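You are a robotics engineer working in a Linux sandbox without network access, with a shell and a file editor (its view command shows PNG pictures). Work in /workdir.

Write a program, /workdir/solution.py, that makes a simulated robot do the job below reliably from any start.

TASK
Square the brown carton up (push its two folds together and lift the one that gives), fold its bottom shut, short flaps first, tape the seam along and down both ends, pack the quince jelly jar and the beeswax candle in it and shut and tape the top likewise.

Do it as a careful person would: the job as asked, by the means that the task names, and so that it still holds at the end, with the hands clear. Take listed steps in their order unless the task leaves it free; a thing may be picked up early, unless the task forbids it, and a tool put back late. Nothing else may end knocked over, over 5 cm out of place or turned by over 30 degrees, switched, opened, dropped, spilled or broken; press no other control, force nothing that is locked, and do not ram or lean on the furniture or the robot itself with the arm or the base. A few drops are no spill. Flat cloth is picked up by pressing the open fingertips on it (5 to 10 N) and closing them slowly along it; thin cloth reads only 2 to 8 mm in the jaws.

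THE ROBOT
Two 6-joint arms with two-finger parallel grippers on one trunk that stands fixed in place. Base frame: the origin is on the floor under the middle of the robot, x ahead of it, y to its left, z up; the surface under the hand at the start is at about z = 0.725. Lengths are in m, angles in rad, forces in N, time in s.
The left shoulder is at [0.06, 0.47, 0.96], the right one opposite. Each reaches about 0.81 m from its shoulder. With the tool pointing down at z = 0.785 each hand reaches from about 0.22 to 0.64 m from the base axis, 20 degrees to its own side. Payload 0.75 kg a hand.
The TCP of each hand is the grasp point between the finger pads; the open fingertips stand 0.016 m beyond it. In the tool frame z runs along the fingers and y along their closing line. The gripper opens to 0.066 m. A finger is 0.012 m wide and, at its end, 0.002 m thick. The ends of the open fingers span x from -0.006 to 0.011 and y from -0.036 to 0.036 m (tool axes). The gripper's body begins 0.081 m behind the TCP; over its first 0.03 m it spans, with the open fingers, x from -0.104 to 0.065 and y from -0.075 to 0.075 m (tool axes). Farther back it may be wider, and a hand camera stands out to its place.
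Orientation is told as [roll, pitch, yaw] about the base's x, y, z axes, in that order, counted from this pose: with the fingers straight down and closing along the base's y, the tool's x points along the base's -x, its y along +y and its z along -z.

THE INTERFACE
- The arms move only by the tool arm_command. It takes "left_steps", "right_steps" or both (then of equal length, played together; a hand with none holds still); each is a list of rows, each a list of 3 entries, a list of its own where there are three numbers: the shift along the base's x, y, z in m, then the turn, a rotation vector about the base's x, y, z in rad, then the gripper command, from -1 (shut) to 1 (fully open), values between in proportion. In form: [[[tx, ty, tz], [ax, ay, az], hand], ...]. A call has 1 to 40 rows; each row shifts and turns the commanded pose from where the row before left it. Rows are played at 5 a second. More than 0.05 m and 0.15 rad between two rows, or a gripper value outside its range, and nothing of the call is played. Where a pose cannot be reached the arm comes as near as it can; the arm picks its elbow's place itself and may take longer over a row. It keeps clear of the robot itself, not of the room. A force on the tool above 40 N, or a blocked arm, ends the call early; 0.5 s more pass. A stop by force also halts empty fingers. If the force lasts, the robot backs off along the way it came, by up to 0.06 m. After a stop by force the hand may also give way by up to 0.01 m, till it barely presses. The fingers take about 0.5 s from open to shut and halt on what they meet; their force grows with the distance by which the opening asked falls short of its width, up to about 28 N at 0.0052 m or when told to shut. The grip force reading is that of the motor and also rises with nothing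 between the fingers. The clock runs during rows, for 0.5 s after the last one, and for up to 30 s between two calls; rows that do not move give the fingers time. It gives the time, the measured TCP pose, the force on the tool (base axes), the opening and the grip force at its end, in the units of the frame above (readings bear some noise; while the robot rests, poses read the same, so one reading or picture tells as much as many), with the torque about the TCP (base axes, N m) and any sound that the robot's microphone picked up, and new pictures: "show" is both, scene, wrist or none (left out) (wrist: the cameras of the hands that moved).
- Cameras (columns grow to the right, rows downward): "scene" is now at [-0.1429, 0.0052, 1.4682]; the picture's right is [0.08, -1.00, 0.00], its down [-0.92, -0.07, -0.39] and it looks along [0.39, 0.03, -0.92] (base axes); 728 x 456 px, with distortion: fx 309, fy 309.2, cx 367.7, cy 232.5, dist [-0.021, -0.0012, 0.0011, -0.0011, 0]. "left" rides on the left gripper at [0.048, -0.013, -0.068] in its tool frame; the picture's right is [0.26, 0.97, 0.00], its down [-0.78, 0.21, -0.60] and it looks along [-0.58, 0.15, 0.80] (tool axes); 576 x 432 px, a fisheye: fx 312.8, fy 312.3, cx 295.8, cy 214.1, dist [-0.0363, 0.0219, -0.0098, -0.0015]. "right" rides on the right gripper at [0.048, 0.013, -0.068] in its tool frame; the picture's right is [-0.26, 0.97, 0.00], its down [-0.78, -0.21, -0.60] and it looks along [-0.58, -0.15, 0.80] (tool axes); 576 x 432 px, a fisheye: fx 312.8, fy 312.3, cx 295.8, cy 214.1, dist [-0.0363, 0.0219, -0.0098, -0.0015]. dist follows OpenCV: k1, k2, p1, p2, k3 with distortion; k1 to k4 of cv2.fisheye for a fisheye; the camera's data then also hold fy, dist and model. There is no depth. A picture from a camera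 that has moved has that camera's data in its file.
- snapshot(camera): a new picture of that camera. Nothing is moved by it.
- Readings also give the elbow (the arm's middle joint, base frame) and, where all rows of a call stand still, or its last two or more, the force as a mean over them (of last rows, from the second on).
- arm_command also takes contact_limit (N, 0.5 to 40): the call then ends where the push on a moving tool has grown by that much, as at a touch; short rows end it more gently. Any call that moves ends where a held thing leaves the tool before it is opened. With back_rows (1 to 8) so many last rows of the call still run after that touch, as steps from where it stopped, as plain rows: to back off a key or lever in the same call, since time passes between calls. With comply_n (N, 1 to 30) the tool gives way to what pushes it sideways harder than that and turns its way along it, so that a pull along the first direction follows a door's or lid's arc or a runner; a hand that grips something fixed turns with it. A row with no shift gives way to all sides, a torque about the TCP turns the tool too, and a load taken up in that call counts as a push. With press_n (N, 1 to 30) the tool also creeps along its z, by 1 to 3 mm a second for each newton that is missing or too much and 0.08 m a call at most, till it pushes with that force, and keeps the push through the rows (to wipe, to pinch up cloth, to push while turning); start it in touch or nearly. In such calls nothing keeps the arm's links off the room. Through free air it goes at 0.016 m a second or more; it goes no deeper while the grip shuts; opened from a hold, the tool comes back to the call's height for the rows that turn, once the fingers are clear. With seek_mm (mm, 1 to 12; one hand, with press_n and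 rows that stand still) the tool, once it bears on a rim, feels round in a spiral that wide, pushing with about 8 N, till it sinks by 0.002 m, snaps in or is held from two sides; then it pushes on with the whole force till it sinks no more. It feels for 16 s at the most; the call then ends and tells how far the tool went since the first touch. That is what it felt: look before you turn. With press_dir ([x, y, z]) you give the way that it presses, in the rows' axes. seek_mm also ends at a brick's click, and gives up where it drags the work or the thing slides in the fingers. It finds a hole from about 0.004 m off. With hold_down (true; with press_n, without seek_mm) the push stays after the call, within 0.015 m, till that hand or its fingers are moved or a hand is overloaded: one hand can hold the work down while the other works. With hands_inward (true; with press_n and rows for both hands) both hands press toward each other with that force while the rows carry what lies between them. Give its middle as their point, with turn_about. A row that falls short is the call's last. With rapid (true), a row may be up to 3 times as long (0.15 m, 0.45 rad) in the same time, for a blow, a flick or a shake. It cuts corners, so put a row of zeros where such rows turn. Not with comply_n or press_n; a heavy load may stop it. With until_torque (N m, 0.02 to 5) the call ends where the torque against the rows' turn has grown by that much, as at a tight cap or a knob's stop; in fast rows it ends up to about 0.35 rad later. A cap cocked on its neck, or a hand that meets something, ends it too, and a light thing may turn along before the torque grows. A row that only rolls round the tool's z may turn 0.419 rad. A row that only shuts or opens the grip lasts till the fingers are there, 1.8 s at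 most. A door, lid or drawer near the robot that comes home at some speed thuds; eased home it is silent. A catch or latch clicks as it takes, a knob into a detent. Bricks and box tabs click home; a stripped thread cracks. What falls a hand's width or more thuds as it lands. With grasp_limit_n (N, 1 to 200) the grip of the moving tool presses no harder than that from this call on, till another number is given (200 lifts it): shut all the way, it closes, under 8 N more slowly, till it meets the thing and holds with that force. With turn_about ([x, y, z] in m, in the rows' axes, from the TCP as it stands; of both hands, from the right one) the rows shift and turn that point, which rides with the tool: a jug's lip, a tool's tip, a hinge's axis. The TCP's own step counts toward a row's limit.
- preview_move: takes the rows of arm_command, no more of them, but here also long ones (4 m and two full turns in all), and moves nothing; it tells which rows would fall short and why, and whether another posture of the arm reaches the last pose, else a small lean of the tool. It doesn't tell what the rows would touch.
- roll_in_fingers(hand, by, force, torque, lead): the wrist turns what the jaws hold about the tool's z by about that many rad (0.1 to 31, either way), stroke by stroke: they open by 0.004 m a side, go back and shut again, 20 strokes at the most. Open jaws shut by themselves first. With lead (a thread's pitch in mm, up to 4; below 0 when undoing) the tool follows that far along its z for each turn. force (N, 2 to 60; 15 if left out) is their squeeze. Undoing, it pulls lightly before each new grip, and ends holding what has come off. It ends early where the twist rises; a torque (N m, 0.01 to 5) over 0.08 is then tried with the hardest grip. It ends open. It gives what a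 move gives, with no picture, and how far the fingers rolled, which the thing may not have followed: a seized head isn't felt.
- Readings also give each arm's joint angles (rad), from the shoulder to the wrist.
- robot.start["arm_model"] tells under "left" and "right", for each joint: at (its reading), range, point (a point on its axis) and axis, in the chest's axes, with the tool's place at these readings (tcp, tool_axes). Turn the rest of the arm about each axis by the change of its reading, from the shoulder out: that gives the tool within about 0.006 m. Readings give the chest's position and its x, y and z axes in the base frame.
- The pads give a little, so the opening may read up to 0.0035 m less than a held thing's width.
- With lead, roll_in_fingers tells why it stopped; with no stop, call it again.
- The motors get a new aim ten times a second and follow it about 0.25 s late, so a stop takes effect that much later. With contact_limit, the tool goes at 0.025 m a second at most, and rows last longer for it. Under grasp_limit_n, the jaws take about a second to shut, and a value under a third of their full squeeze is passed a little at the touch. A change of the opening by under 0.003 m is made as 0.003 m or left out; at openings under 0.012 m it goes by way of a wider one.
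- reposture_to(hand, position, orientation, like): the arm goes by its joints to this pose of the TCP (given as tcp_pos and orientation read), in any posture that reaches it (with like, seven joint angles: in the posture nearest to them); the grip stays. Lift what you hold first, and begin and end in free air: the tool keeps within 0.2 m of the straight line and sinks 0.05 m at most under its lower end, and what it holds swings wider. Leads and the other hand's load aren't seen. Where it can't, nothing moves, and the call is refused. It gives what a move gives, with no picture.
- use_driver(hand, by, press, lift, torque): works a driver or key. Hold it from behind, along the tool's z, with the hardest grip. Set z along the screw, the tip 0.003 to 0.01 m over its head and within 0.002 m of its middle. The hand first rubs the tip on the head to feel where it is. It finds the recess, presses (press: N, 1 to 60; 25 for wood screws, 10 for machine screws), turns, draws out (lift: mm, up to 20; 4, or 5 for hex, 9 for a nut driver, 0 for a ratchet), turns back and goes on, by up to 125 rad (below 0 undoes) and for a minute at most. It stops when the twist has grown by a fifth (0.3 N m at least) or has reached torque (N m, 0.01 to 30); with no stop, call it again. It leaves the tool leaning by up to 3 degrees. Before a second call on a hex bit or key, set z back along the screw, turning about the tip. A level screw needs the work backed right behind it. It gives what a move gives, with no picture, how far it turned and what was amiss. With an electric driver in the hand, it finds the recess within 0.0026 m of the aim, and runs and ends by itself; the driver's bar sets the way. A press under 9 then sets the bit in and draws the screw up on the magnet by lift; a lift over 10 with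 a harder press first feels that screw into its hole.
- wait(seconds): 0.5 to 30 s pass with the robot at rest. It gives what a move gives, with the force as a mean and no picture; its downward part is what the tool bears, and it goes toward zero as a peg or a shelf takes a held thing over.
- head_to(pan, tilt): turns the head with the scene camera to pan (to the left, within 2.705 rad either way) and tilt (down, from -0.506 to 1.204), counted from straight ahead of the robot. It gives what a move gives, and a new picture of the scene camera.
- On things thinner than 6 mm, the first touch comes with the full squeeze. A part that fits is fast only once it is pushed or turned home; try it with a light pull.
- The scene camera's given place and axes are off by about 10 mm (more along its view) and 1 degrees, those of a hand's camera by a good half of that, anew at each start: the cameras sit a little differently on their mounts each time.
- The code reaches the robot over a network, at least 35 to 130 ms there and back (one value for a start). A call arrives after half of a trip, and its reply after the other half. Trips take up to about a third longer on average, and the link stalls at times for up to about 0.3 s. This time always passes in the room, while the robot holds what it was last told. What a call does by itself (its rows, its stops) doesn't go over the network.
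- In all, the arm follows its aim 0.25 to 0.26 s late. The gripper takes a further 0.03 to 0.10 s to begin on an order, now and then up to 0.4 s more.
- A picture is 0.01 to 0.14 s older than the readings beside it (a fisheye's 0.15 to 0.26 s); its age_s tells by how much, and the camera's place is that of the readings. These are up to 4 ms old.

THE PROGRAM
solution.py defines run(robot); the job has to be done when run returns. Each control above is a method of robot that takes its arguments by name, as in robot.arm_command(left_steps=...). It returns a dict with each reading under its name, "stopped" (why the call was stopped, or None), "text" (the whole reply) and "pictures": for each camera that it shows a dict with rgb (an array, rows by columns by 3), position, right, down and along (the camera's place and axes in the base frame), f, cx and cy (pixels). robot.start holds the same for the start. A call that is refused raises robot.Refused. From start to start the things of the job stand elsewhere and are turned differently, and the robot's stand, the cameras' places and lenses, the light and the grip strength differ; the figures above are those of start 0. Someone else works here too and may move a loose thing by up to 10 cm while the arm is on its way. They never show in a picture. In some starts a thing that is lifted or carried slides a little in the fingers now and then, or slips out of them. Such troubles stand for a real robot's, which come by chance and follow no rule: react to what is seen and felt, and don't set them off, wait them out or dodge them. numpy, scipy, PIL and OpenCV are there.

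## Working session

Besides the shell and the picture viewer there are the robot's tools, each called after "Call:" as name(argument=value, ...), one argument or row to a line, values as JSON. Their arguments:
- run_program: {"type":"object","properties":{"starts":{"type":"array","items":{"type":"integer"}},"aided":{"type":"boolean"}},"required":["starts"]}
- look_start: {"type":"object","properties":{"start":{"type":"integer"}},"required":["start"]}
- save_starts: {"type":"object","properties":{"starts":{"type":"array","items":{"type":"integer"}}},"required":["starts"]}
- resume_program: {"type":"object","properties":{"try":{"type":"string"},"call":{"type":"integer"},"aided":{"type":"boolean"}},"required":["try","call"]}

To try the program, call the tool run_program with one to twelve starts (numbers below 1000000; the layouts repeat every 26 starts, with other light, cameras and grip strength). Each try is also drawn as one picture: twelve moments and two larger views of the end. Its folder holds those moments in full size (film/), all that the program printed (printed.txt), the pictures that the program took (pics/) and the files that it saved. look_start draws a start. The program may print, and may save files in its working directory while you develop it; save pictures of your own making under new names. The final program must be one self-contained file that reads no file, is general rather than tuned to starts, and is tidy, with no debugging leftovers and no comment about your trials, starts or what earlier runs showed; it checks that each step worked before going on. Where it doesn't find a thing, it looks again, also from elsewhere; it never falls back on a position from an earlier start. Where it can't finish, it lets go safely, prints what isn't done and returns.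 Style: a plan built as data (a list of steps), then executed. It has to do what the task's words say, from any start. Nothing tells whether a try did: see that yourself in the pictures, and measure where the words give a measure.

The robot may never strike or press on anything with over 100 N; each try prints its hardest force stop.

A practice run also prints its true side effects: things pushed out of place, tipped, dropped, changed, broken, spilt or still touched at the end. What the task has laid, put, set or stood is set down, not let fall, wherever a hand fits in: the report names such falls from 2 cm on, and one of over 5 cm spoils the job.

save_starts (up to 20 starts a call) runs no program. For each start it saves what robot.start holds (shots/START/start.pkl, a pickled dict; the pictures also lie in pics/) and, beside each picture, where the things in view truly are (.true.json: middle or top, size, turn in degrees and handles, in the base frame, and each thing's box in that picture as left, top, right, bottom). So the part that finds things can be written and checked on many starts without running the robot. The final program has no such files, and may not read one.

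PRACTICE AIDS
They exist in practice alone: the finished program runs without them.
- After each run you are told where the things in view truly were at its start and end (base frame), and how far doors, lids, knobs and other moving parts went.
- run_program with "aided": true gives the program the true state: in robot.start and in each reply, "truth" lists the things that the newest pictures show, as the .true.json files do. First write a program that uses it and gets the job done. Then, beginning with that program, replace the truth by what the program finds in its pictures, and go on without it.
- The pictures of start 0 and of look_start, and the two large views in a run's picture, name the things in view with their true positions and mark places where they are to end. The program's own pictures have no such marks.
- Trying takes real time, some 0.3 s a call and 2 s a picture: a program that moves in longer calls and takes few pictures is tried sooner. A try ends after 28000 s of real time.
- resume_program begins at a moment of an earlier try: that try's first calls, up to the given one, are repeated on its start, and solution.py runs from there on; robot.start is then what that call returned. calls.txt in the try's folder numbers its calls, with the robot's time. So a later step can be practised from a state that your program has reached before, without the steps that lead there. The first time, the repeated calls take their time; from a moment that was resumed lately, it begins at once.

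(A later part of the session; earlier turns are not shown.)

```bash
cd /workdir/dev; cat job1.py job2.py
```

```text
REST = {h: Way([.35, -SIDE[h] * .42, .98], DOWNWARD) for h in HANDS}


def squaring_room(flat, low, tall):
    """The room round the flat carton, and the room for the hands at its folds."""
    rim = [(a, b) for a in np.linspace(-.168, .168, 17) for b in (-.117, .117)]
    rim += [(a, b) for a in (-.168, .168) for b in np.linspace(-.1, .1, 11)]
    hands = [(a, b) for a in (-.2, -.23, -.26, -.295) for b in (-.03, 0, .03)] + [(a, b) for a in (.2, .235) for b in (-.02, .02)]
    axes = np.array([flat.u, flat.t])[:, :2]
    return low.query(flat.c[:2] + np.array(rim) @ axes)[0].min(), tall.query(flat.c[:2] + np.array(hands) @ axes)[0].min()


def strongest_push(flat):
    """The force with which both soft shoulders can push the folds together."""
    return MOST_LAG * STIFFNESS[0] / max(abs(np.cross(flat.fold(h) - SHOULDER[h], flat.u)[2]) for h in HANDS)


def squaring_place(flat, force, low, tall):
    """Where the flat carton has room to be squared with that force and, if it can be, then taken by its near flaps."""
    low, tall = cKDTree(low), cKDTree(tall)
    ranked = []
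    for x, y, yaw in grid(np.arange(.35, .455, .01), np.arange(-.08, .045, .01), rad(np.arange(-110, -69, 5))):
        place = flat.but(x=x, y=y, yaw=yaw)
        rim, hands = squaring_room(place, low, tall)
        cramped = 10 * max(0, .012 - rim) + 10 * max(0, .025 - hands)
        nearest = x - .045 * np.cos(yaw) - .1 * abs(np.cos(yaw))
        cost = cramped + .06 * max(0, force - strongest_push(place)) + .5 * max(0, .44 - nearest) + .05 * flat.off(place)
        ranked.append((cost, len(ranked), place))
    at_start = squaring_room(flat, low, tall)[0]

    def with_the_way(entry):
        rim = min(squaring_room(flat.toward(entry[2], k), low, tall)[0] for k in (.2, .4, .6, .8))
        return entry[0] + 5 * max(0, min(.01, at_start) - rim)
    return min(sorted(ranked)[:60], key=with_the_way)[2]


TAPING = {'inverted': dict(x=.395, y=-.06, yaw=rad(-36)), 'upright': dict(x=.425, y=-.055, yaw=rad(-36))}


def carried(held, carton, place, lift):
    """The poses of hands that hold the standing carton, once it is at another place."""
    A = Rz(place.yaw - carton.yaw)
    return {h: Way(place.c + A @ (way.p - carton.c) + lift * Z, A @ way.R) for h, way in held.items()}


GUN_WEIGHT, SWIVEL, NEAR_LEAN, SQUEEZE = 4.4, 38, 54, 8
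# The roller's push, at first and where the tape does not stick. A harder one on a wall would twist the gun in the hand.
SEAM_FORCES, WALL_FORCES = (7, 9, 11, 13), (4.6, 5.3, 6)


def gun_in_hand(swivel):
    """The gun's roller and axes in the tool's frame, when it has swivelled so many degrees between the pads."""
    axes = (Ry(-rad(swivel)) @ Rz(np.pi) @ DOWNWARD).T
    return -axes @ GUN_GRIP, axes


def gun_raised(gun, angle, turn=0., lift=0.):
    """The gun's roller and axes, once it is tipped up over its nose from where it lies."""
    axes = Rz(gun.yaw + rad(turn)) @ Ry(rad(angle))
    return gun.point(GUN_NOSE) - axes @ GUN_NOSE + lift * (Z - .7 * X), axes


def gun_rolling(way, lean):
    """The gun's axes as it rolls along a level way, its handle leaning ahead."""
    down, across = -np.cos(rad(lean)) * Z - np.sin(rad(lean)) * way, np.cross(Z, way)
    return np.column_stack([down, np.cross(across, down), across])


def gun_bearing(gun):
    handle = gun.point(GUN_GRIP) - SHOULDER['right']
    return np.arctan2(handle[1], handle[0])


def unwound(gun):
    """The gun with its yaw counted from the middle of the wrist's range."""
    return Spot(gun.p, gun_bearing(gun) + wrapped(gun.yaw - gun_bearing(gun)), gun.lie)


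def gun_aside(gun, yaw=0.):
    """The gun where it has room to be turned."""
    return Spot(np.array([.51, -.39, gun.p[2]]), yaw, gun.lie)


def within_wrist(gun, about, spare=12):
    """The gun turned about a point of its own, till the wrist can reach the way that it lies."""
    return gun.turned(min(gun.yaw, gun_bearing(gun) - rad(spare)), about)


def holding(roller, axes, in_hand, force=(0, 0, 0), grip=None):
    R = axes @ in_hand[1].T
    arm = R @ in_hand[0]
    return Way(roller - arm, R, force, grip, np.cross(arm, force))


def leaning(lean, toward, closing):
    """A tool that points down, and by lean toward a level direction."""
    return frame(np.sin(lean) * toward - np.cos(lean) * Z, closing)


def in_turn(stages):
    """From a list of poses for both hands to a list of poses for each."""
    return {h: [stage[h] for stage in stages] for h in stages[0]}


def strips(sounds):
    """How many pieces of tape have been heard to stick before the strip parted, between its partings and since."""
    return [part.count('rip') for part in ' '.join(sounds).split('snap')]


def rolled(hand, point, R):
    """Of the two rolls of a tool, the one that keeps its wrist from the limits."""
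    def strain(R):
        way = eased(hand, tip_at(point, R))
        return abs(postures(hand, way.p, way.R)[0][5] - .5)
    return min((R, R @ Rz(np.pi)), key=strain)


class Job:
    def __init__(self, robot):
        self.arms = Arms(robot)
        self.eyes = Eyes(self.arms)
        self.carton, self.perhaps = Carton('lying', .42, 0., -np.pi / 2, rad(2)), []
        self.gun_home, self.gun_astray, self.in_hand = None, False, None
        self.way_back, self.suspected, self.doubts = [], set(), []

    def verify(self, condition, otherwise):
        """What seems to have failed is done once more; the second time it is only noted."""
        if not condition:
            matter = self.carton.stance, otherwise
            again = matter in self.suspected
            self.suspected.add(matter)
            demand(again, otherwise)
            self.doubts.append(otherwise)

    def rest(self, hands=HANDS):
        arms = self.arms
        hands = [h for h in hands if np.linalg.norm(arms.goal[h].p - REST[h].p) > .01]
        if hands:
            arms.move({h: eased(h, arms.goal[h].moved(max(0, .97 - arms.goal[h].p[2]) * Z)) for h in hands})
            arms.travel({h: REST[h] for h in hands})

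    def look(self, **changes):
        """Takes the hands away and finds the carton: as it is expected, or as it has perhaps turned out."""
        self.carton = self.carton.but(**changes)
        self.arms.world(carton=self.carton)  #D
        self.rest()
        self.carton, self.perhaps = self.eyes.carton([self.carton] + self.perhaps), []
        self.arms.world(carton=self.carton)  #D
        return self.carton

    def approach(self, seen, poses, stayed, find):
        """Brings the hands to poses(seen), and anew if the thing has been moved meanwhile. Tells where it is."""
        confirmed = False
        for _ in range(4):
            self.arms.travel(poses(seen))
            if confirmed or stayed(seen):
                return seen
            before, seen = seen, find()
            confirmed = seen.off(before) < .009
        raise Trouble('a thing does not stay in one place')

    def hover(self, poses):
        return self.approach(self.carton, poses, self.eyes.carton_stayed, self.look)

    def begin(self):
        self.rest()
        self.eyes.calibrate()
        self.look()

    def gauge(self, h):
        """Feels on the flat carton how far a hand is turned from its reading."""
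        def over(flat, lean, up):
            spot = flat.c + [np.clip(.39 - flat.x, -.07, .07), .02 - SIDE[h] * .05, up]
            across = unit(np.cross(Z, spot - SHOULDER[h]))
            return eased(h, tip_at(spot, leaning(rad(lean), across, across), grip=-1))
        flat = self.hover(lambda flat: {h: over(flat, 0, .12)})
        self.arms.gauge(h, [over(flat, lean, .024) for lean in (28, -28)], TABLE + 2 * CARD)
        self.look()

    def drag_flat(self, place):
        arms = self.arms

        def on(flat, h, z, force=(0, 0, 0)):
            return tip_at(np.r_[(flat.c + SIDE[h] * .1 * flat.u)[:2], z], frame(-Z, -flat.u), force, -1)
        flat = self.hover(lambda flat: {h: on(flat, h, TABLE + .1) for h in HANDS})
        arms.place({h: on(flat, h, TABLE + .03) for h in HANDS}, .003)
        level = {h: arms.touch([h], TABLE + 2 * CARD) for h in HANDS}
        pull = {h: 2.5 * unit(on(place, h, 0).p - on(flat, h, 0).p + 1e-6) for h in HANDS}
        arms.move({h: [on(flat, h, level[h], -6 * Z)] + [on(flat.toward(place, k), h, level[h], pull[h] - 6 * Z) for k in np.linspace(.05, 1, 6)]
                   + [on(place, h, level[h], -4 * Z), on(place, h, level[h] + .01), on(place, h, TABLE + .1)] for h in HANDS}, step=.012, turn=.06)
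        self.look(x=place.x, y=place.y, yaw=place.yaw)

    def push_folds(self, lifts):
        """Pushes the two folds together and lifts the right one. lifts: the fingertips' heights over the table;
        it opens best where they meet the folds between the two layers."""
        arms = self.arms

        def poke(flat, h, point, force=(0, 0, 0), roll=0.):
            """The left hand pushes with its shut fingers, the right one with the outer of its open ones."""
            if h == 'left':
                R = leaning(rad(33 + 10 * roll), flat.u, -flat.u) @ Rz(roll * np.pi / 2)
                return tip_at(point + roll * (.006 * Z - .006 * flat.u), R, force, -1)
            R = leaning(rad(18), -flat.u, -flat.u)
            return tip_at(point + .033 * R[:, 1], R, force, 1)

        def beside(flat, h, out, z):
            return np.r_[(flat.fold(h) + SIDE[h] * out * flat.u)[:2], z]

        def tips():
            return {h: arms.at(h).tip - (h == 'right') * .033 * arms.at(h).R[:, 1] for h in HANDS}

        def span():
            return np.linalg.norm(tips()['right'] - tips()['left'])
        if self.carton.angle < rad(12):
            self.carton = self.carton.but(angle=rad(2))
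        flat = self.hover(lambda flat: {h: poke(flat, h, beside(flat, h, .012, TABLE + .11)) for h in HANDS})
        u, begun = flat.u, flat.angle
        arms.place({h: poke(flat, h, beside(flat, h, .016, TABLE + .024)) for h in HANDS}, .003, step=.02)
        over = {h: poke(flat, h, 0 * Z).tip[2] for h in HANDS}
        level = {h: arms.touch([h], TABLE + over[h]) - over[h] + lifts[h] for h in HANDS}
        level['right'] += max(0, WIDE * np.sin(begun) - .016)
        print(level)  #D
        arms.place({h: poke(flat, h, beside(flat, h, .014, level[h])) for h in HANDS}, .001, step=.005)
        arms.show('ready')  #D
        down = {'left': .7 * Z, 'right': 0 * Z}
        arms.move({h: [poke(flat, h, beside(flat, h, out, level[h]), -SIDE[h] * force * u - down[h]) for out, force in ((.012, 0), (0, 1), (0, 6))]
                   for h in HANDS}, step=.004)
        arms.show('pressed')  #D
        start, first_span = tips(), span()
        print('span', first_span)  #D

        def raised(angle, force, roll=0.):
            angle = max(rad(angle), begun)
            lift = WIDE * ((np.cos(angle) - np.cos(begun)) * u + (np.sin(angle) - np.sin(begun)) * Z)
            along = unit(LONG * u + WIDE * (np.cos(angle) * u + np.sin(angle) * Z))
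            return {'left': poke(flat, 'left', np.r_[start['left'][:2], level['left']], force * (along @ u) * u - (1 - roll) * down['left'], roll),
                    'right': poke(flat, 'right', np.r_[start['right'][:2], level['right']] + lift, -force * along)}

        def gives():
            if MOCK: return True  #D
            if begun > rad(20):
                return True
            for angle, share in ((7, 1), (14, .95), (25, .83), (35, .6)):
                if abs(span() - LONG - WIDE) > .022:
                    return False
                arms.move(raised(angle, share * min(21, strongest_push(flat))), step=.008)
                arms.show(str(angle)); print(first_span - span())  #D
            return first_span - span() > .007
        gave = gives()
        if gave:
            arms.move(in_turn([raised(48, 7), raised(60, 6), raised(62, 6, .5), raised(64, 6, 1)]), step=.008)
            arms.show('rolled')  #D
            arms.move(in_turn([raised(a, 6, 1) for a in (76, 88, 100)]), step=.008)
            arms.move(in_turn([raised(a, 5, 1) for a in (108, 115)]), step=.008)
            arms.show('up'); arms.snap()  #D
            arms.wait(6)
            arms.move(in_turn([raised(100, 3, 1), raised(85, 2, 1), raised(70, 0, 1)]), step=.008)
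        else:
            arms.move({h: arms.at(h).moved(SIDE[h] * .005 * u) for h in HANDS}, step=.008)
        arms.move({h: [arms.goal[h].moved(SIDE[h] * .015 * u), arms.goal[h].moved(SIDE[h] * .02 * u + .1 * Z)] for h in HANDS}, step=.015)
        self.look(angle=rad(70) if gave else begun)

    def square(self):
        for force, left, right in ((18.5, .0015, .007), (21.5, .001, .006), (21.5, .0015, .0085), (21.5, .003, .007), (21.5, .001, .005)):
            if self.carton.angle > rad(52):
                return
            for _ in range(3 * int(self.carton.angle < rad(20))):
                place = squaring_place(self.carton, force, *self.eyes.clutter())
                if self.carton.off(place) < .014:
                    break
                self.drag_flat(place)
            self.push_folds({'left': left, 'right': right})
            print('>> try', left, right, np.degrees(self.carton.angle).round())  #D
        demand(self.carton.angle > rad(52), 'the carton would not open')

    def nudge(self, place):
        """Pushes the lying carton by the near edge of its upper flap."""
        arms = self.arms

        def behind(tube, h, gap, up=0.):
            edge = tube.c + WIDE / 2 * tube.d + (WALL / 2 + FLAP + .01 + gap) * tube.t + SIDE[h] * .085 * tube.u
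            return tip_at(edge + (up - .015) * Z, frame(-Z, -tube.u), grip=-1)
        tube = self.hover(lambda tube: {h: behind(tube, h, .015, .06) for h in HANDS})
        arms.place({h: behind(tube, h, .015) for h in HANDS}, .004)
        arms.move({h: [behind(tube.toward(place, k), h, 0) for k in np.linspace(0, 1, 5)] + [behind(place, h, .015), behind(place, h, .015, .06)]
                   for h in HANDS}, step=.01, turn=.06)
        self.look(x=place.x, y=place.y, yaw=place.yaw)

    def stand(self, stance):
        """Takes the lying carton by its near short flaps and stands it on its far end."""
        arms, goal = self.arms, Carton(stance, .33, 0., -np.pi / 2)
        if self.carton.stance == stance:
            return
        for _ in range(3):
            tube = self.carton
            if tube.x - .1 * abs(np.cos(tube.yaw)) > .425:
                break
            self.nudge(tube.but(x=max(.445, tube.x + .02), yaw=-np.pi / 2))

        def pinch(tube, h, lean=50, deep=.032, up=-.024, c=None, turn=0.):
            R, A = leaning(rad(lean), -tube.t, -tube.u), rot(-turn * tube.u)
            tip = SIDE[h] * (LONG + CARD) / 2 * tube.u + (WALL / 2 + FLAP - deep) * tube.t + up * tube.d
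            return tip_at((tube.c if c is None else c) + A @ tip, A @ R)
        tube = self.hover(lambda tube: {h: pinch(tube, h, 25, -.025, .015).moved(.09 * Z, grip=1) for h in HANDS})
        arms.place({h: pinch(tube, h, 25, -.025, .015) for h in HANDS}, .004)
        arms.place({h: [pinch(tube, h, *stage) for stage in ((28, -.012, .003), (32, 0, -.008), (39, .012, -.018), (45, .022, -.023), ())]
                    for h in HANDS}, .003, step=.01, turn=.06)
        arms.set_grip({h: -1 for h in HANDS}, 6, grasp_limit_n=200)
        arms.show('pinch')  #D
        demand(all(.001 < arms.opening(h) < .008 for h in HANDS), 'the flaps were missed')
        square, high = tube.but(angle=np.pi / 2), TABLE + .15

        def lifted(k, z):
            middle = np.r_[(tube.c + k * (goal.c - tube.c))[:2], z]
            return {h: pinch(square.toward(square.but(yaw=goal.yaw), k), h, c=middle, turn=k * np.pi / 2) for h in HANDS}
        self.perhaps = [goal]
        arms.move(in_turn([lifted(0, square.c[2] + .03)] + [lifted(k, min(high, square.c[2] + .04 + .2 * k)) for k in np.linspace(.1, 1, 10)]),
                  step=.012, turn=.06)
        arms.place(lifted(1, min(high, goal.c[2] + .035)), .003, step=.012)
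        arms.show('turned')  #D
        arms.touch(HANDS, lifted(1, goal.c[2])['left'].tip[2])
        arms.show('down')  #D
        arms.set_grip({h: .3 for h in HANDS})
        arms.move({h: eased(h, arms.goal[h].moved(.06 * Z - .02 * arms.goal[h].R[:, 2])) for h in HANDS}, step=.015)
        self.carton, self.perhaps = goal, [tube]
        demand(self.look().stance == stance, 'the carton did not stand')
```

```bash
cd /workdir/dev; cat job3.py job4.py
```

```text
    def fold_short(self):
        """Creases the two short flaps against their walls and, holding them so, turns the carton for taping."""
        arms = self.arms

        def arc(box, h, angle, force=0., radius=.045):
            out, angle = SIDE[h] * box.u, rad(angle)
            R = rolled(h, box.top + LONG / 2 * out + .04 * Z, leaning(rad(8), -out, box.u))
            inward = -np.cos(angle) * out - np.sin(angle) * Z
            on_flap = box.top - .004 * Z + (LONG / 2 - radius * np.sin(angle)) * out + radius * np.cos(angle) * Z
            return tip_at(on_flap - .004 * inward - .012 * R[:, 0] + .034 * np.sign(R[:, 1] @ out) * R[:, 1], R, force * inward, 1)
        box = self.hover(lambda box: {h: arc(box, h, -20, radius=.1) for h in HANDS})
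        arms.place({h: arc(box, h, -25) for h in HANDS}, .003)
        arms.move({h: [arc(box, h, a, 4 * (a > 0)) for a in np.linspace(-10, 125, 10)] + [arc(box, h, 125)] for h in HANDS}, step=.008)
        arms.show('in')  #D
        for grip in (0, -.5, -1):
            arms.set_grip({h: grip for h in HANDS}, 5, grasp_limit_n=15)
        arms.show('creased')  #D
        demand(all(.0045 < arms.opening(h) < .02 for h in HANDS), 'a short flap was not folded')
        place, held = box.but(**TAPING[box.stance]), {h: arms.at(h) for h in HANDS}
        self.carton = box.toward(place, .5).but(flaps=SHORT_FOLDED)
        arms.move(in_turn([carried(held, box, box.toward(place, k), .01) for k in np.linspace(0, 1, 7)] + [carried(held, box, place, -.002)]), step=.012, turn=.06)
        arms.show('carried')  #D
        arms.set_grip({h: .4 for h in HANDS}, 3, grasp_limit_n=200)
        arms.move({h: [arms.goal[h].moved(.02 * Z, grip=.7), eased(h, arms.goal[h].moved(.11 * Z))] for h in HANDS}, step=.015)
        self.look(**TAPING[box.stance])

    def fold_long(self):
        """Creases one long flap after the other, the second hand backing the carton."""
        arms = self.arms

        def arc(box, h, angle, force=0., radius=.047, push=0.):
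            out, angle = -SIDE[h] * box.d, rad(angle)
            R = rolled(h, box.top + WIDE / 2 * out + .04 * Z, leaning(rad(41 - 5 * SIDE[h]), -out, box.d))
            inward = -np.cos(angle) * out - np.sin(angle) * Z
            on_flap = box.top + (WIDE / 2 - radius * np.sin(angle)) * out + radius * np.cos(angle) * Z
            return eased(h, tip_at(on_flap - .004 * inward, R, force * unit(inward - .6 * np.sin(angle) * Z) - push * out, -1))

        def crease(h, backing):
            """Follows the flap round, pushing the harder the less it gives."""
            def reached():
                tip = arms.at(h).tip - box.top
                return np.degrees(np.arctan2(WIDE / 2 + .004 + SIDE[h] * tip @ box.d, tip[2]))
            arms.move({h: arc(box, h, np.degrees(box.flaps[2 + (h == 'left')]), 1), **backing(1)}, step=.006)
            angle, force = reached(), 5.
            for _ in range(16):
                arms.move({h: arc(box, h, max(angle, 0) + 14, force), **backing(force * np.cos(rad(angle)))}, step=.006)
                tip = arms.at(h).tip - box.top; print('crease', h, round(reached()), round(np.hypot(WIDE / 2 + SIDE[h] * tip @ box.d, tip[2]), 3), force)  #D
                force = np.clip(force + min(2.5, (11 - reached() + angle) / 4), 6, 15)
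                angle = max(angle, reached())
                if angle > 60:
                    return arms.move(in_turn([{h: arc(box, h, a, f), **backing(0)} for a, f in ((80, 7), (90, 8), (90, 13))]), step=.006)
            raise Trouble('a long flap would not fold')
        box = self.hover(lambda box: {h: arc(box, h, -25, radius=.1) for h in HANDS})
        beside = arc(box, 'left', 0, radius=.015).moved(.018 * box.d)
        arms.place({'right': arc(box, 'right', -20), 'left': beside}, .003)
        crease('right', lambda force: {'left': arc(box, 'left', 0, force, .015)})
        arms.show('one')  #D
        arms.place({'left': [beside, arc(box, 'left', -20)]}, .003, step=.01)
        crease('left', lambda force: {'right': arc(box, 'right', 90, 13, push=.7 * force)})
        arms.show('two')  #D
        arms.wait(3)
        arms.move({h: [eased(h, arms.at(h).moved(up * Z - SIDE[h] * out * box.d)) for out, up in ((0, 0), (.012, .035), (.02, .065), (.06, .085))]
                   for h in HANDS}, step=.015)
        self.perhaps = [box.but(flaps=CREASED * folded) for folded in ([1, 1, 1, 0], [1, 1, 0, 1])]
        demand(self.look(flaps=CREASED).flaps[2:].min() > rad(41), 'a long flap has sprung back too far')

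    def hold_shut(self):
        """The left hand presses both long flaps down, astride the seam near its end."""
        arms = self.arms

        def astride(box, z, force=0., grip=1):
            return {'left': eased('left', tip_at(box.top - .06 * box.u + z * Z, leaning(rad(25), box.u, -box.d), -force * Z, grip))}
        before, box = self.carton, self.hover(lambda box: astride(box, .1))
        demand(box.off(before) < .02, 'the carton has been moved')
        arms.place(astride(box, .05))
        arms.move(in_turn([astride(box, *stage) for stage in ((.024, 0, 1), (.022, 8, .9), (.016, 15, .7), (.008, 18, .5), (0, 18, .3))]), step=.006)
        arms.move(astride(box, arms.at('left').tip[2] - box.top[2], 20, .1), step=.006)
        arms.show('hold', 'left')  #D
        demand(arms.at('left').tip[2] < box.top[2] + .017, 'the long flaps would not go down')
        self.carton = box.but(flaps=SHUT)
        self.verify(self.eyes.carton_stayed(self.carton, .016), 'the carton seems to give way under the hand')

    def find_gun(self):
        self.rest(['right'])
        return self.eyes.gun()

    def grip_gun(self, seen, grasp):
        """Takes the lying gun's handle in a loose grip. grasp(gun) is the hand's pose for that."""
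        arms = self.arms
        gun = self.approach(seen, lambda gun: {'right': grasp(gun).moved(.2 * Z, grip=1)}, self.eyes.gun_stayed, self.find_gun)
        if not self.gun_astray and (self.gun_home is None or gun.off(self.gun_home) > .036):
            self.gun_home = gun
        self.gun_astray = True
        arms.place({'right': grasp(gun).moved(.055 * Z)}, .003)
        arms.place({'right': grasp(gun)}, step=.015)
        arms.set_grip({'right': -1}, 8, grasp_limit_n=12)
        arms.show('grip', 'right')  #D
        demand(.016 < arms.opening('right') < .04, 'the handle of the tape gun was missed')
        return gun

    def release_gun(self):
        self.arms.set_grip({'right': 1}, 4, grasp_limit_n=200)
        self.arms.shift('right', .15 * Z, step=.02)

    def slide_gun(self, seen, place):
        """Slides the gun as it lies. A wide turn is made away from the carton."""
        def grasp(gun):
            bearing = gun_bearing(gun)
            return Way(gun.point(GUN_GRIP), Rz(np.clip(gun.yaw, bearing - 2.9, bearing + 2.9)) @ DOWNWARD)
        gun = unwound(self.grip_gun(seen, lambda gun: grasp(unwound(gun))))
        self.arms.set_grip({'right': -1}, 4, grasp_limit_n=200)
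        stations = [gun] + [gun_aside(gun, yaw) for yaw in (gun.yaw, place.yaw) if abs(gun.yaw - place.yaw) > .7] + [place]
        path = [a.toward(b, k) for a, b in zip(stations, stations[1:]) for k in np.linspace(0, 1, 10)]
        self.arms.place({'right': [grasp(spot).moved(.004 * Z) for spot in path] + [grasp(place)]}, .003, step=.012, turn=.06)
        self.release_gun()

    def flip_gun(self, seen):
        """Stands the gun on its nose, letting it swivel in a loose grip of its handle's end, and lays it over onto its plate."""
        arms = self.arms

        def by_end(gun, angle, lean=0, lift=0.):
            nose, A = np.r_[gun.point(GUN_NOSE)[:2], TABLE], Rz(gun.yaw)
            end = nose + rot(rad(angle) * A[:, 1]) @ (gun.point(GUN_END) - nose)
            return Way(end + lift * Z, A @ Ry(rad(lean)) @ DOWNWARD, (GUN_WEIGHT if lift else 2 * bool(angle)) * Z)
        gun = self.grip_gun(seen, lambda gun: by_end(gun, 0, -18))
        place = Spot(gun.p - .11 * X)
        arms.move({'right': [by_end(gun, -a, a / 5 - 18) for a in np.linspace(5, 90, 10)]}, step=.014)
        arms.set_grip({'right': -1}, 5, grasp_limit_n=200)
        arms.show('up', 'right'); arms.snap()  #D
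        arms.move({'right': [by_end(gun, -90, 0, .025), by_end(place, 90, 0, .025), by_end(place, 78, -12, .015), by_end(place, 65, -25)]}, step=.012)
        arms.set_grip({'right': -1}, 4, grasp_limit_n=12)
        arms.show('over', 'right'); arms.snap()  #D
        demand(arms.holds('right'), 'the tape gun has left the hand')
        arms.place({'right': [by_end(place, a, -a * 25 / 65) for a in np.linspace(58, 0, 8)]}, .004, step=.014)
        self.release_gun()

    def tip_gun(self, gun):
        """Pushes the gun over from its edge onto its plate, by the top of its roll."""
        out = gun.axes[:, 2]
        foot = np.r_[gun.point(GUN_ROLL)[:2], TABLE] - .025 * out
        R, spoke = rolled('right', foot + .1 * Z, frame(-Z, out)), gun.point(GUN_ROLL) + .029 * out + .033 * Z - foot
        arc = [tip_at(foot + rot(rad(a) * np.cross(out, Z)) @ spoke, R) for a in (0, 15, 30, 45)]
        self.arms.travel({'right': arc[0].moved(.03 * out + .13 * Z, grip=-1)})
        self.arms.place({'right': arc[0].moved(.03 * out)}, .004)
        self.arms.move({'right': arc + [arc[-1].moved(.05 * Z)]}, step=.008)

    def restore_gun(self):
        """Brings the gun back onto its plate and to its place, however it has come to lie."""
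        for tolerance in np.linspace(.028, .04, 6 * self.gun_astray):
            gun = self.find_gun()
            print('   gun off home %.0f mm' % (gun.off(self.gun_home) * 1e3))  #D
            if gun.off(self.gun_home) < tolerance:
                self.gun_astray = False
                break
            place = self.gun_home if gun.lie == 'plate' else gun_aside(gun)
            if gun.off(place) >= tolerance:
                self.slide_gun(gun, place)
            elif gun.lie == 'back':
                self.flip_gun(gun)
            else:
                self.tip_gun(gun)
        demand(not self.gun_astray, 'the tape gun is not in its place')

    def gun_stages(self, gun):
        """The hand's way while it stands the gun up over its nose. Its turns are the same however the gun has shifted in it."""
        stages = (45, -4, 0), (52, -10, 0), (60, -20, 0), (67, -33, 0), (74, -50, .02), (82, -70, .04), (90, -90, .06)
        axes = gun_in_hand(SWIVEL)[1]
        in_hand = self.in_hand[0] + (self.in_hand[1] - axes) @ GUN_NOSE, axes
        return [holding(*gun_raised(gun, *stage), in_hand).moved(force=(GUN_WEIGHT if stage[2] else 2) * Z) for stage in stages]

    def swivel_gun(self, gun, angles):
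        ways = [holding(*gun_raised(gun, a), gun_in_hand(a)).moved(force=2 * (a > 0) * Z) for a in angles]
        self.arms.move({'right': ways}, step=.014)

    def bear_gun(self):
        self.arms.load['right'] = GUN_WEIGHT, self.in_hand[0] + self.in_hand[1] @ GUN_MASS

    def sight_gun(self, on_seam=False):
        """Sees how the gun truly lies to the hand as it is read."""
        demand(self.arms.holds('right'), 'the tape gun has left the hand')
        at = self.arms.at('right')
        roller, axes = self.eyes.held_gun(self.roller(), at.R @ self.in_hand[1], at, self.carton, on_seam)
        self.in_hand = at.R.T @ (roller - at.p), at.R.T @ axes
        self.bear_gun()

    def show_gun(self):
        """Holds the gun beside the far end, where all of it can be seen."""
        self.arms.move(self.gun_at(self.carton.on_seam(-.16, .02) - .1 * self.carton.d, -8), step=.02)
        self.sight_gun()

    def take_gun(self):
        """Lifts the gun's handle in a loose grip, so that it swivels, and then stands the gun up."""
        arms = self.arms
        gun = self.grip_gun(self.find_gun(), lambda gun: holding(*gun_raised(within_wrist(gun, GUN_GRIP), 0), gun_in_hand(0)))
        gun = within_wrist(gun, GUN_NOSE)
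        self.swivel_gun(gun, np.linspace(5, SWIVEL, 8))
        arms.set_grip({'right': -1}, 5, grasp_limit_n=200)
        self.in_hand = gun_in_hand(SWIVEL)
        arms.move({'right': self.gun_stages(gun)}, step=.015)
        arms.goal['right'] = arms.goal['right'].moved()
        self.bear_gun()
        arms.world(gun=self.in_hand)  #D
        self.show_gun()

    def lay_gun(self):
        """Sets the gun on its nose, and lets it swivel back in a loose grip."""
        arms, place = self.arms, within_wrist(self.gun_home, GUN_MASS, 18)
        self.show_gun()
        stages = self.gun_stages(place)[::-1]
        arms.place({'right': stages[0].moved()}, .003, step=.02)
        arms.goal['right'], arms.load['right'] = arms.goal['right'].moved(force=GUN_WEIGHT * Z), None
        arms.move({'right': stages}, step=.012)
        self.in_hand = None
        arms.show('nose down', 'right')  #D
        arms.set_grip({'right': -1}, 4, grasp_limit_n=12)
        self.swivel_gun(place, np.linspace(SWIVEL - 3, 0, 8))
        arms.world(gun=None, box=None)  #D
        self.release_gun()

    def return_gun(self):
        if self.in_hand is not None:
            self.lay_gun()
        self.restore_gun()

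    def withdraw_gun(self):
        """Takes the gun up off the carton and toward the robot, from wherever it is."""
        box, roller = self.carton, self.roller()
        lean = np.degrees(np.arcsin(self.arms.at('right').R @ self.in_hand[1][:, 0] @ box.u))
        above = np.r_[roller[:2], box.top[2] + .045]
        aside = above - (.13 + (above - box.top) @ box.d) * box.d
        self.arms.move(in_turn([self.gun_at(above, min(lean, 30)), self.gun_at(aside, min(lean, 10))]), step=.012, turn=.07)

    def gun_at(self, point, lean, force=(0, 0, 0)):
        return {'right': holding(point, gun_rolling(np.cross(Z, self.carton.d), lean), self.in_hand, force)}

    def roller(self):
        at = self.arms.at('right')
        return at.p + at.R @ self.in_hand[0]

    def told(self, tag):  #D
        arms, ahead = self.arms, -self.carton.u; v = self.roller() - self.carton.top; F = np.array(arms.last['right_ft_force'])  #D
        print(tag, '%4.0f %3.0f %4.0f' % (v @ ahead * 1e3, v @ np.cross(Z, ahead) * 1e3, v[2] * 1e3), 'F %.1f %.0f' % (arms.push('right', self.roller(), ahead), F[2]), 'op', arms.opening('right'), ''.join(s[0] for s in arms.sounds))  #D
  #D
    def roll(self, start, end, into, lean, again):
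        """Presses the roller on at start, rolls it to end, harder where the tape is not heard to stick, and lifts it.
        Tells whether it slipped over an edge on the way."""
        arms, off, along, heard = self.arms, start - .014 * into, unit(end - start), len(self.arms.sounds)
        length, clear, on_wall = (end - start) @ along, self.carton.on_seam(0, .008)[2], not into[2]
        force, *harder = (WALL_FORCES if on_wall else SEAM_FORCES)[again:]

        def stuck():
            return sum(strips(arms.sounds[heard:]))

        def trailing():
            """How far the roller has fallen back, as the gun's handle pries the jaws apart."""
            return 0 if on_wall else 16 * np.cos(rad(lean)) * np.clip(arms.opening('right') - jaws, 0, .002)

        def gone():
            return (self.roller() - start) @ along - trailing()

        def sunk():
            if MOCK: return 0  #D
            return (self.roller() - start) @ into

        def press(aim):
            """Tells how much deeper the roller has to be aimed. On the seam, friction hides the force; the arm's lag tells it."""
            arms.move(self.gun_at(start + aim * along + depth * into, lean, force * into), step=.0035, turn=.03)
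            if on_wall or not aim: self.told('press')  #D
            if MOCK: return 0  #D
            if on_wall:
                return .004 * np.clip(force - arms.push('right', self.roller(), into), -2.5, 2.5)
            return .8 * np.clip(sunk() - depth, -.01, .01)
        arms.shift('right', max(0, clear - self.roller()[2]) * Z, step=.012)
        arms.place(self.gun_at(np.r_[off[:2], max(off[2], clear)], lean), .004, step=.015, turn=.07)
        self.sight_gun()
        arms.place(self.gun_at(off, lean), step=.012, turn=.07)
        depth = 0.
        for _ in range(3 + on_wall):
            lacking = press(0)
            depth += lacking
            if abs(lacking) < .0024:
                break
        before, jaws = self.roller(), arms.opening('right')
        self.sight_gun(not on_wall)
        depth += (self.roller() - before) @ into
        if on_wall:
            depth += press(np.clip(gone(), 0, .007))
        elif gone() > .007:
            press(0)
        aim = gone()
        silence = CELL + (.002 if on_wall else .008)
        count, due = stuck(), aim + (silence if stuck() or not on_wall else .6 * CELL)
        while aim < length + .009 + trailing() and gone() < length - .002 and sunk() < .03:
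            if due < gone() < length - .012 and harder:
                force = harder.pop(0)
                print('harder', force)  #D
            else:
                aim += np.clip(length - gone(), .004, .008)
            depth += np.clip(press(aim), -.005, .003) * on_wall
            if stuck() != count:
                count, due = stuck(), gone() + silence
        self.told('rolled'); arms.sounds += ['rip'] * 9 * MOCK  #D
        slipped, last = sunk() > .03 and gone() < length - .015, start + gone() * along + min(depth, sunk()) * into
        arms.move(in_turn([self.gun_at(last - up * into, lean) for up in (0, .016)]), step=.006)
        return slipped

    def lay(self, pieces, start, end, into, lean):
        """Rolls till at least so many pieces stick in one pass: if need be again, harder, and from a little elsewhere.
        Tells whether they have joined on to the strip."""
        along, sounds, first = unit(end - start), self.arms.sounds, len(self.arms.sounds)
        for again, back, aside in ((0, 0, 0), (1, .007, 0), (1, -.005, .008), (0, .007, -.008), (1, 0, .015), (2, 0, -.015)):
            shift, heard = aside * self.carton.d, len(sounds)
            if self.roll(start + shift - back * along, end + shift, into, lean, again):
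                start = start + .014 * along
            elif max(strips(sounds[heard:])) >= pieces:
                return strips(sounds[first:])[0] > 0
        raise Trouble('the tape would not stick')

    def tape_far_end(self):
        """Rolls up the far wall and onto the seam: again, and nearer to the corner, if the strip parts there."""
        arms, box = self.arms, self.carton
        arms.world(box=(box.top - .085 * Z, np.column_stack([box.u, box.d, Z]), np.array([.1035, .068, .085])))  #D
        arms.move(self.gun_at(box.on_seam(-.15, .03) - .02 * box.d, -8), step=.02)
        self.sight_gun()
        for nearer in (0, .005, .01):
            self.lay(3, box.on_end(1, .046), box.on_end(1, .003 - nearer / 2), -box.u, -8)
            if self.lay(2, box.on_seam(-.096 - nearer), box.on_seam(-.042), -Z, 13):
                break

    def tape_seam(self):
        """Now that the first pieces keep the flaps down, the left hand makes way."""
        arms, box = self.arms, self.carton
        hand = arms.at('left')
        arms.move({'left': [hand, hand.moved(.02 * Z), hand.moved(.055 * Z - .015 * box.u + .05 * box.d)]}, step=.008)
        arms.travel({'left': Way([.34, .24, 1.], self.beside_seam(0)['left'].R, grip=-1)})
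        self.lay(5, box.on_seam(-.05), box.on_seam(.066), -Z, 15)
        self.carton = box.but(taped=True)

    def beside_seam(self, back, force=0.):
        box = self.carton
        R = leaning(rad(47), -box.d, box.u) @ Rz(rad(-50))
        return {'left': eased('left', tip_at(box.top + .04 * box.u + .016 * box.d + .004 * Z - back * R[:, 2], R, -force * Z, -1))}

    def tape_near_end(self):
        """The left hand keeps the carton in its place. At the end the gun is drawn off, which cuts the strip."""
        arms, box = self.arms, self.carton
        arms.move(self.gun_at(box.on_seam(.056, .016), NEAR_LEAN), step=.015, turn=.07)
        arms.place(self.beside_seam(.04), .004)
        arms.move(in_turn([self.beside_seam(.004), self.beside_seam(0, 16)]), step=.006)
        arms.show('held', 'left')  #D
        for nearer in (0, .005, .01):
            self.lay(1, box.on_seam(.056), box.on_seam(.1 + nearer), -Z, NEAR_LEAN)
            if self.lay(2, box.on_end(-1, .005 - nearer / 2), box.on_end(-1, .047), box.u, NEAR_LEAN):
                break
        stages = (.025, .042, 40), (.05, .03, 30), (.055, -.035, 22)
        arms.move(in_turn([self.gun_at(box.on_end(-1, down) - out * box.u, lean) for out, down, lean in stages]), step=.008, turn=.06)
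        arms.move(self.gun_at(box.on_seam(.14, .02) - .13 * box.d, 10), step=.015)
        print('sounds', ''.join(s[0] for s in arms.sounds))  #D
        arms.sounds += ['snap'] * MOCK  #D
        demand(not strips(arms.sounds)[-1], 'the tape was not cut')
        arms.move(in_turn([self.beside_seam(0), self.beside_seam(.06)]), step=.008)
        self.rest(['left'])

    def check_tape(self):
        self.verify(not self.eyes.bare_pieces(self.look()), 'the strip of tape seems to have a gap')
```

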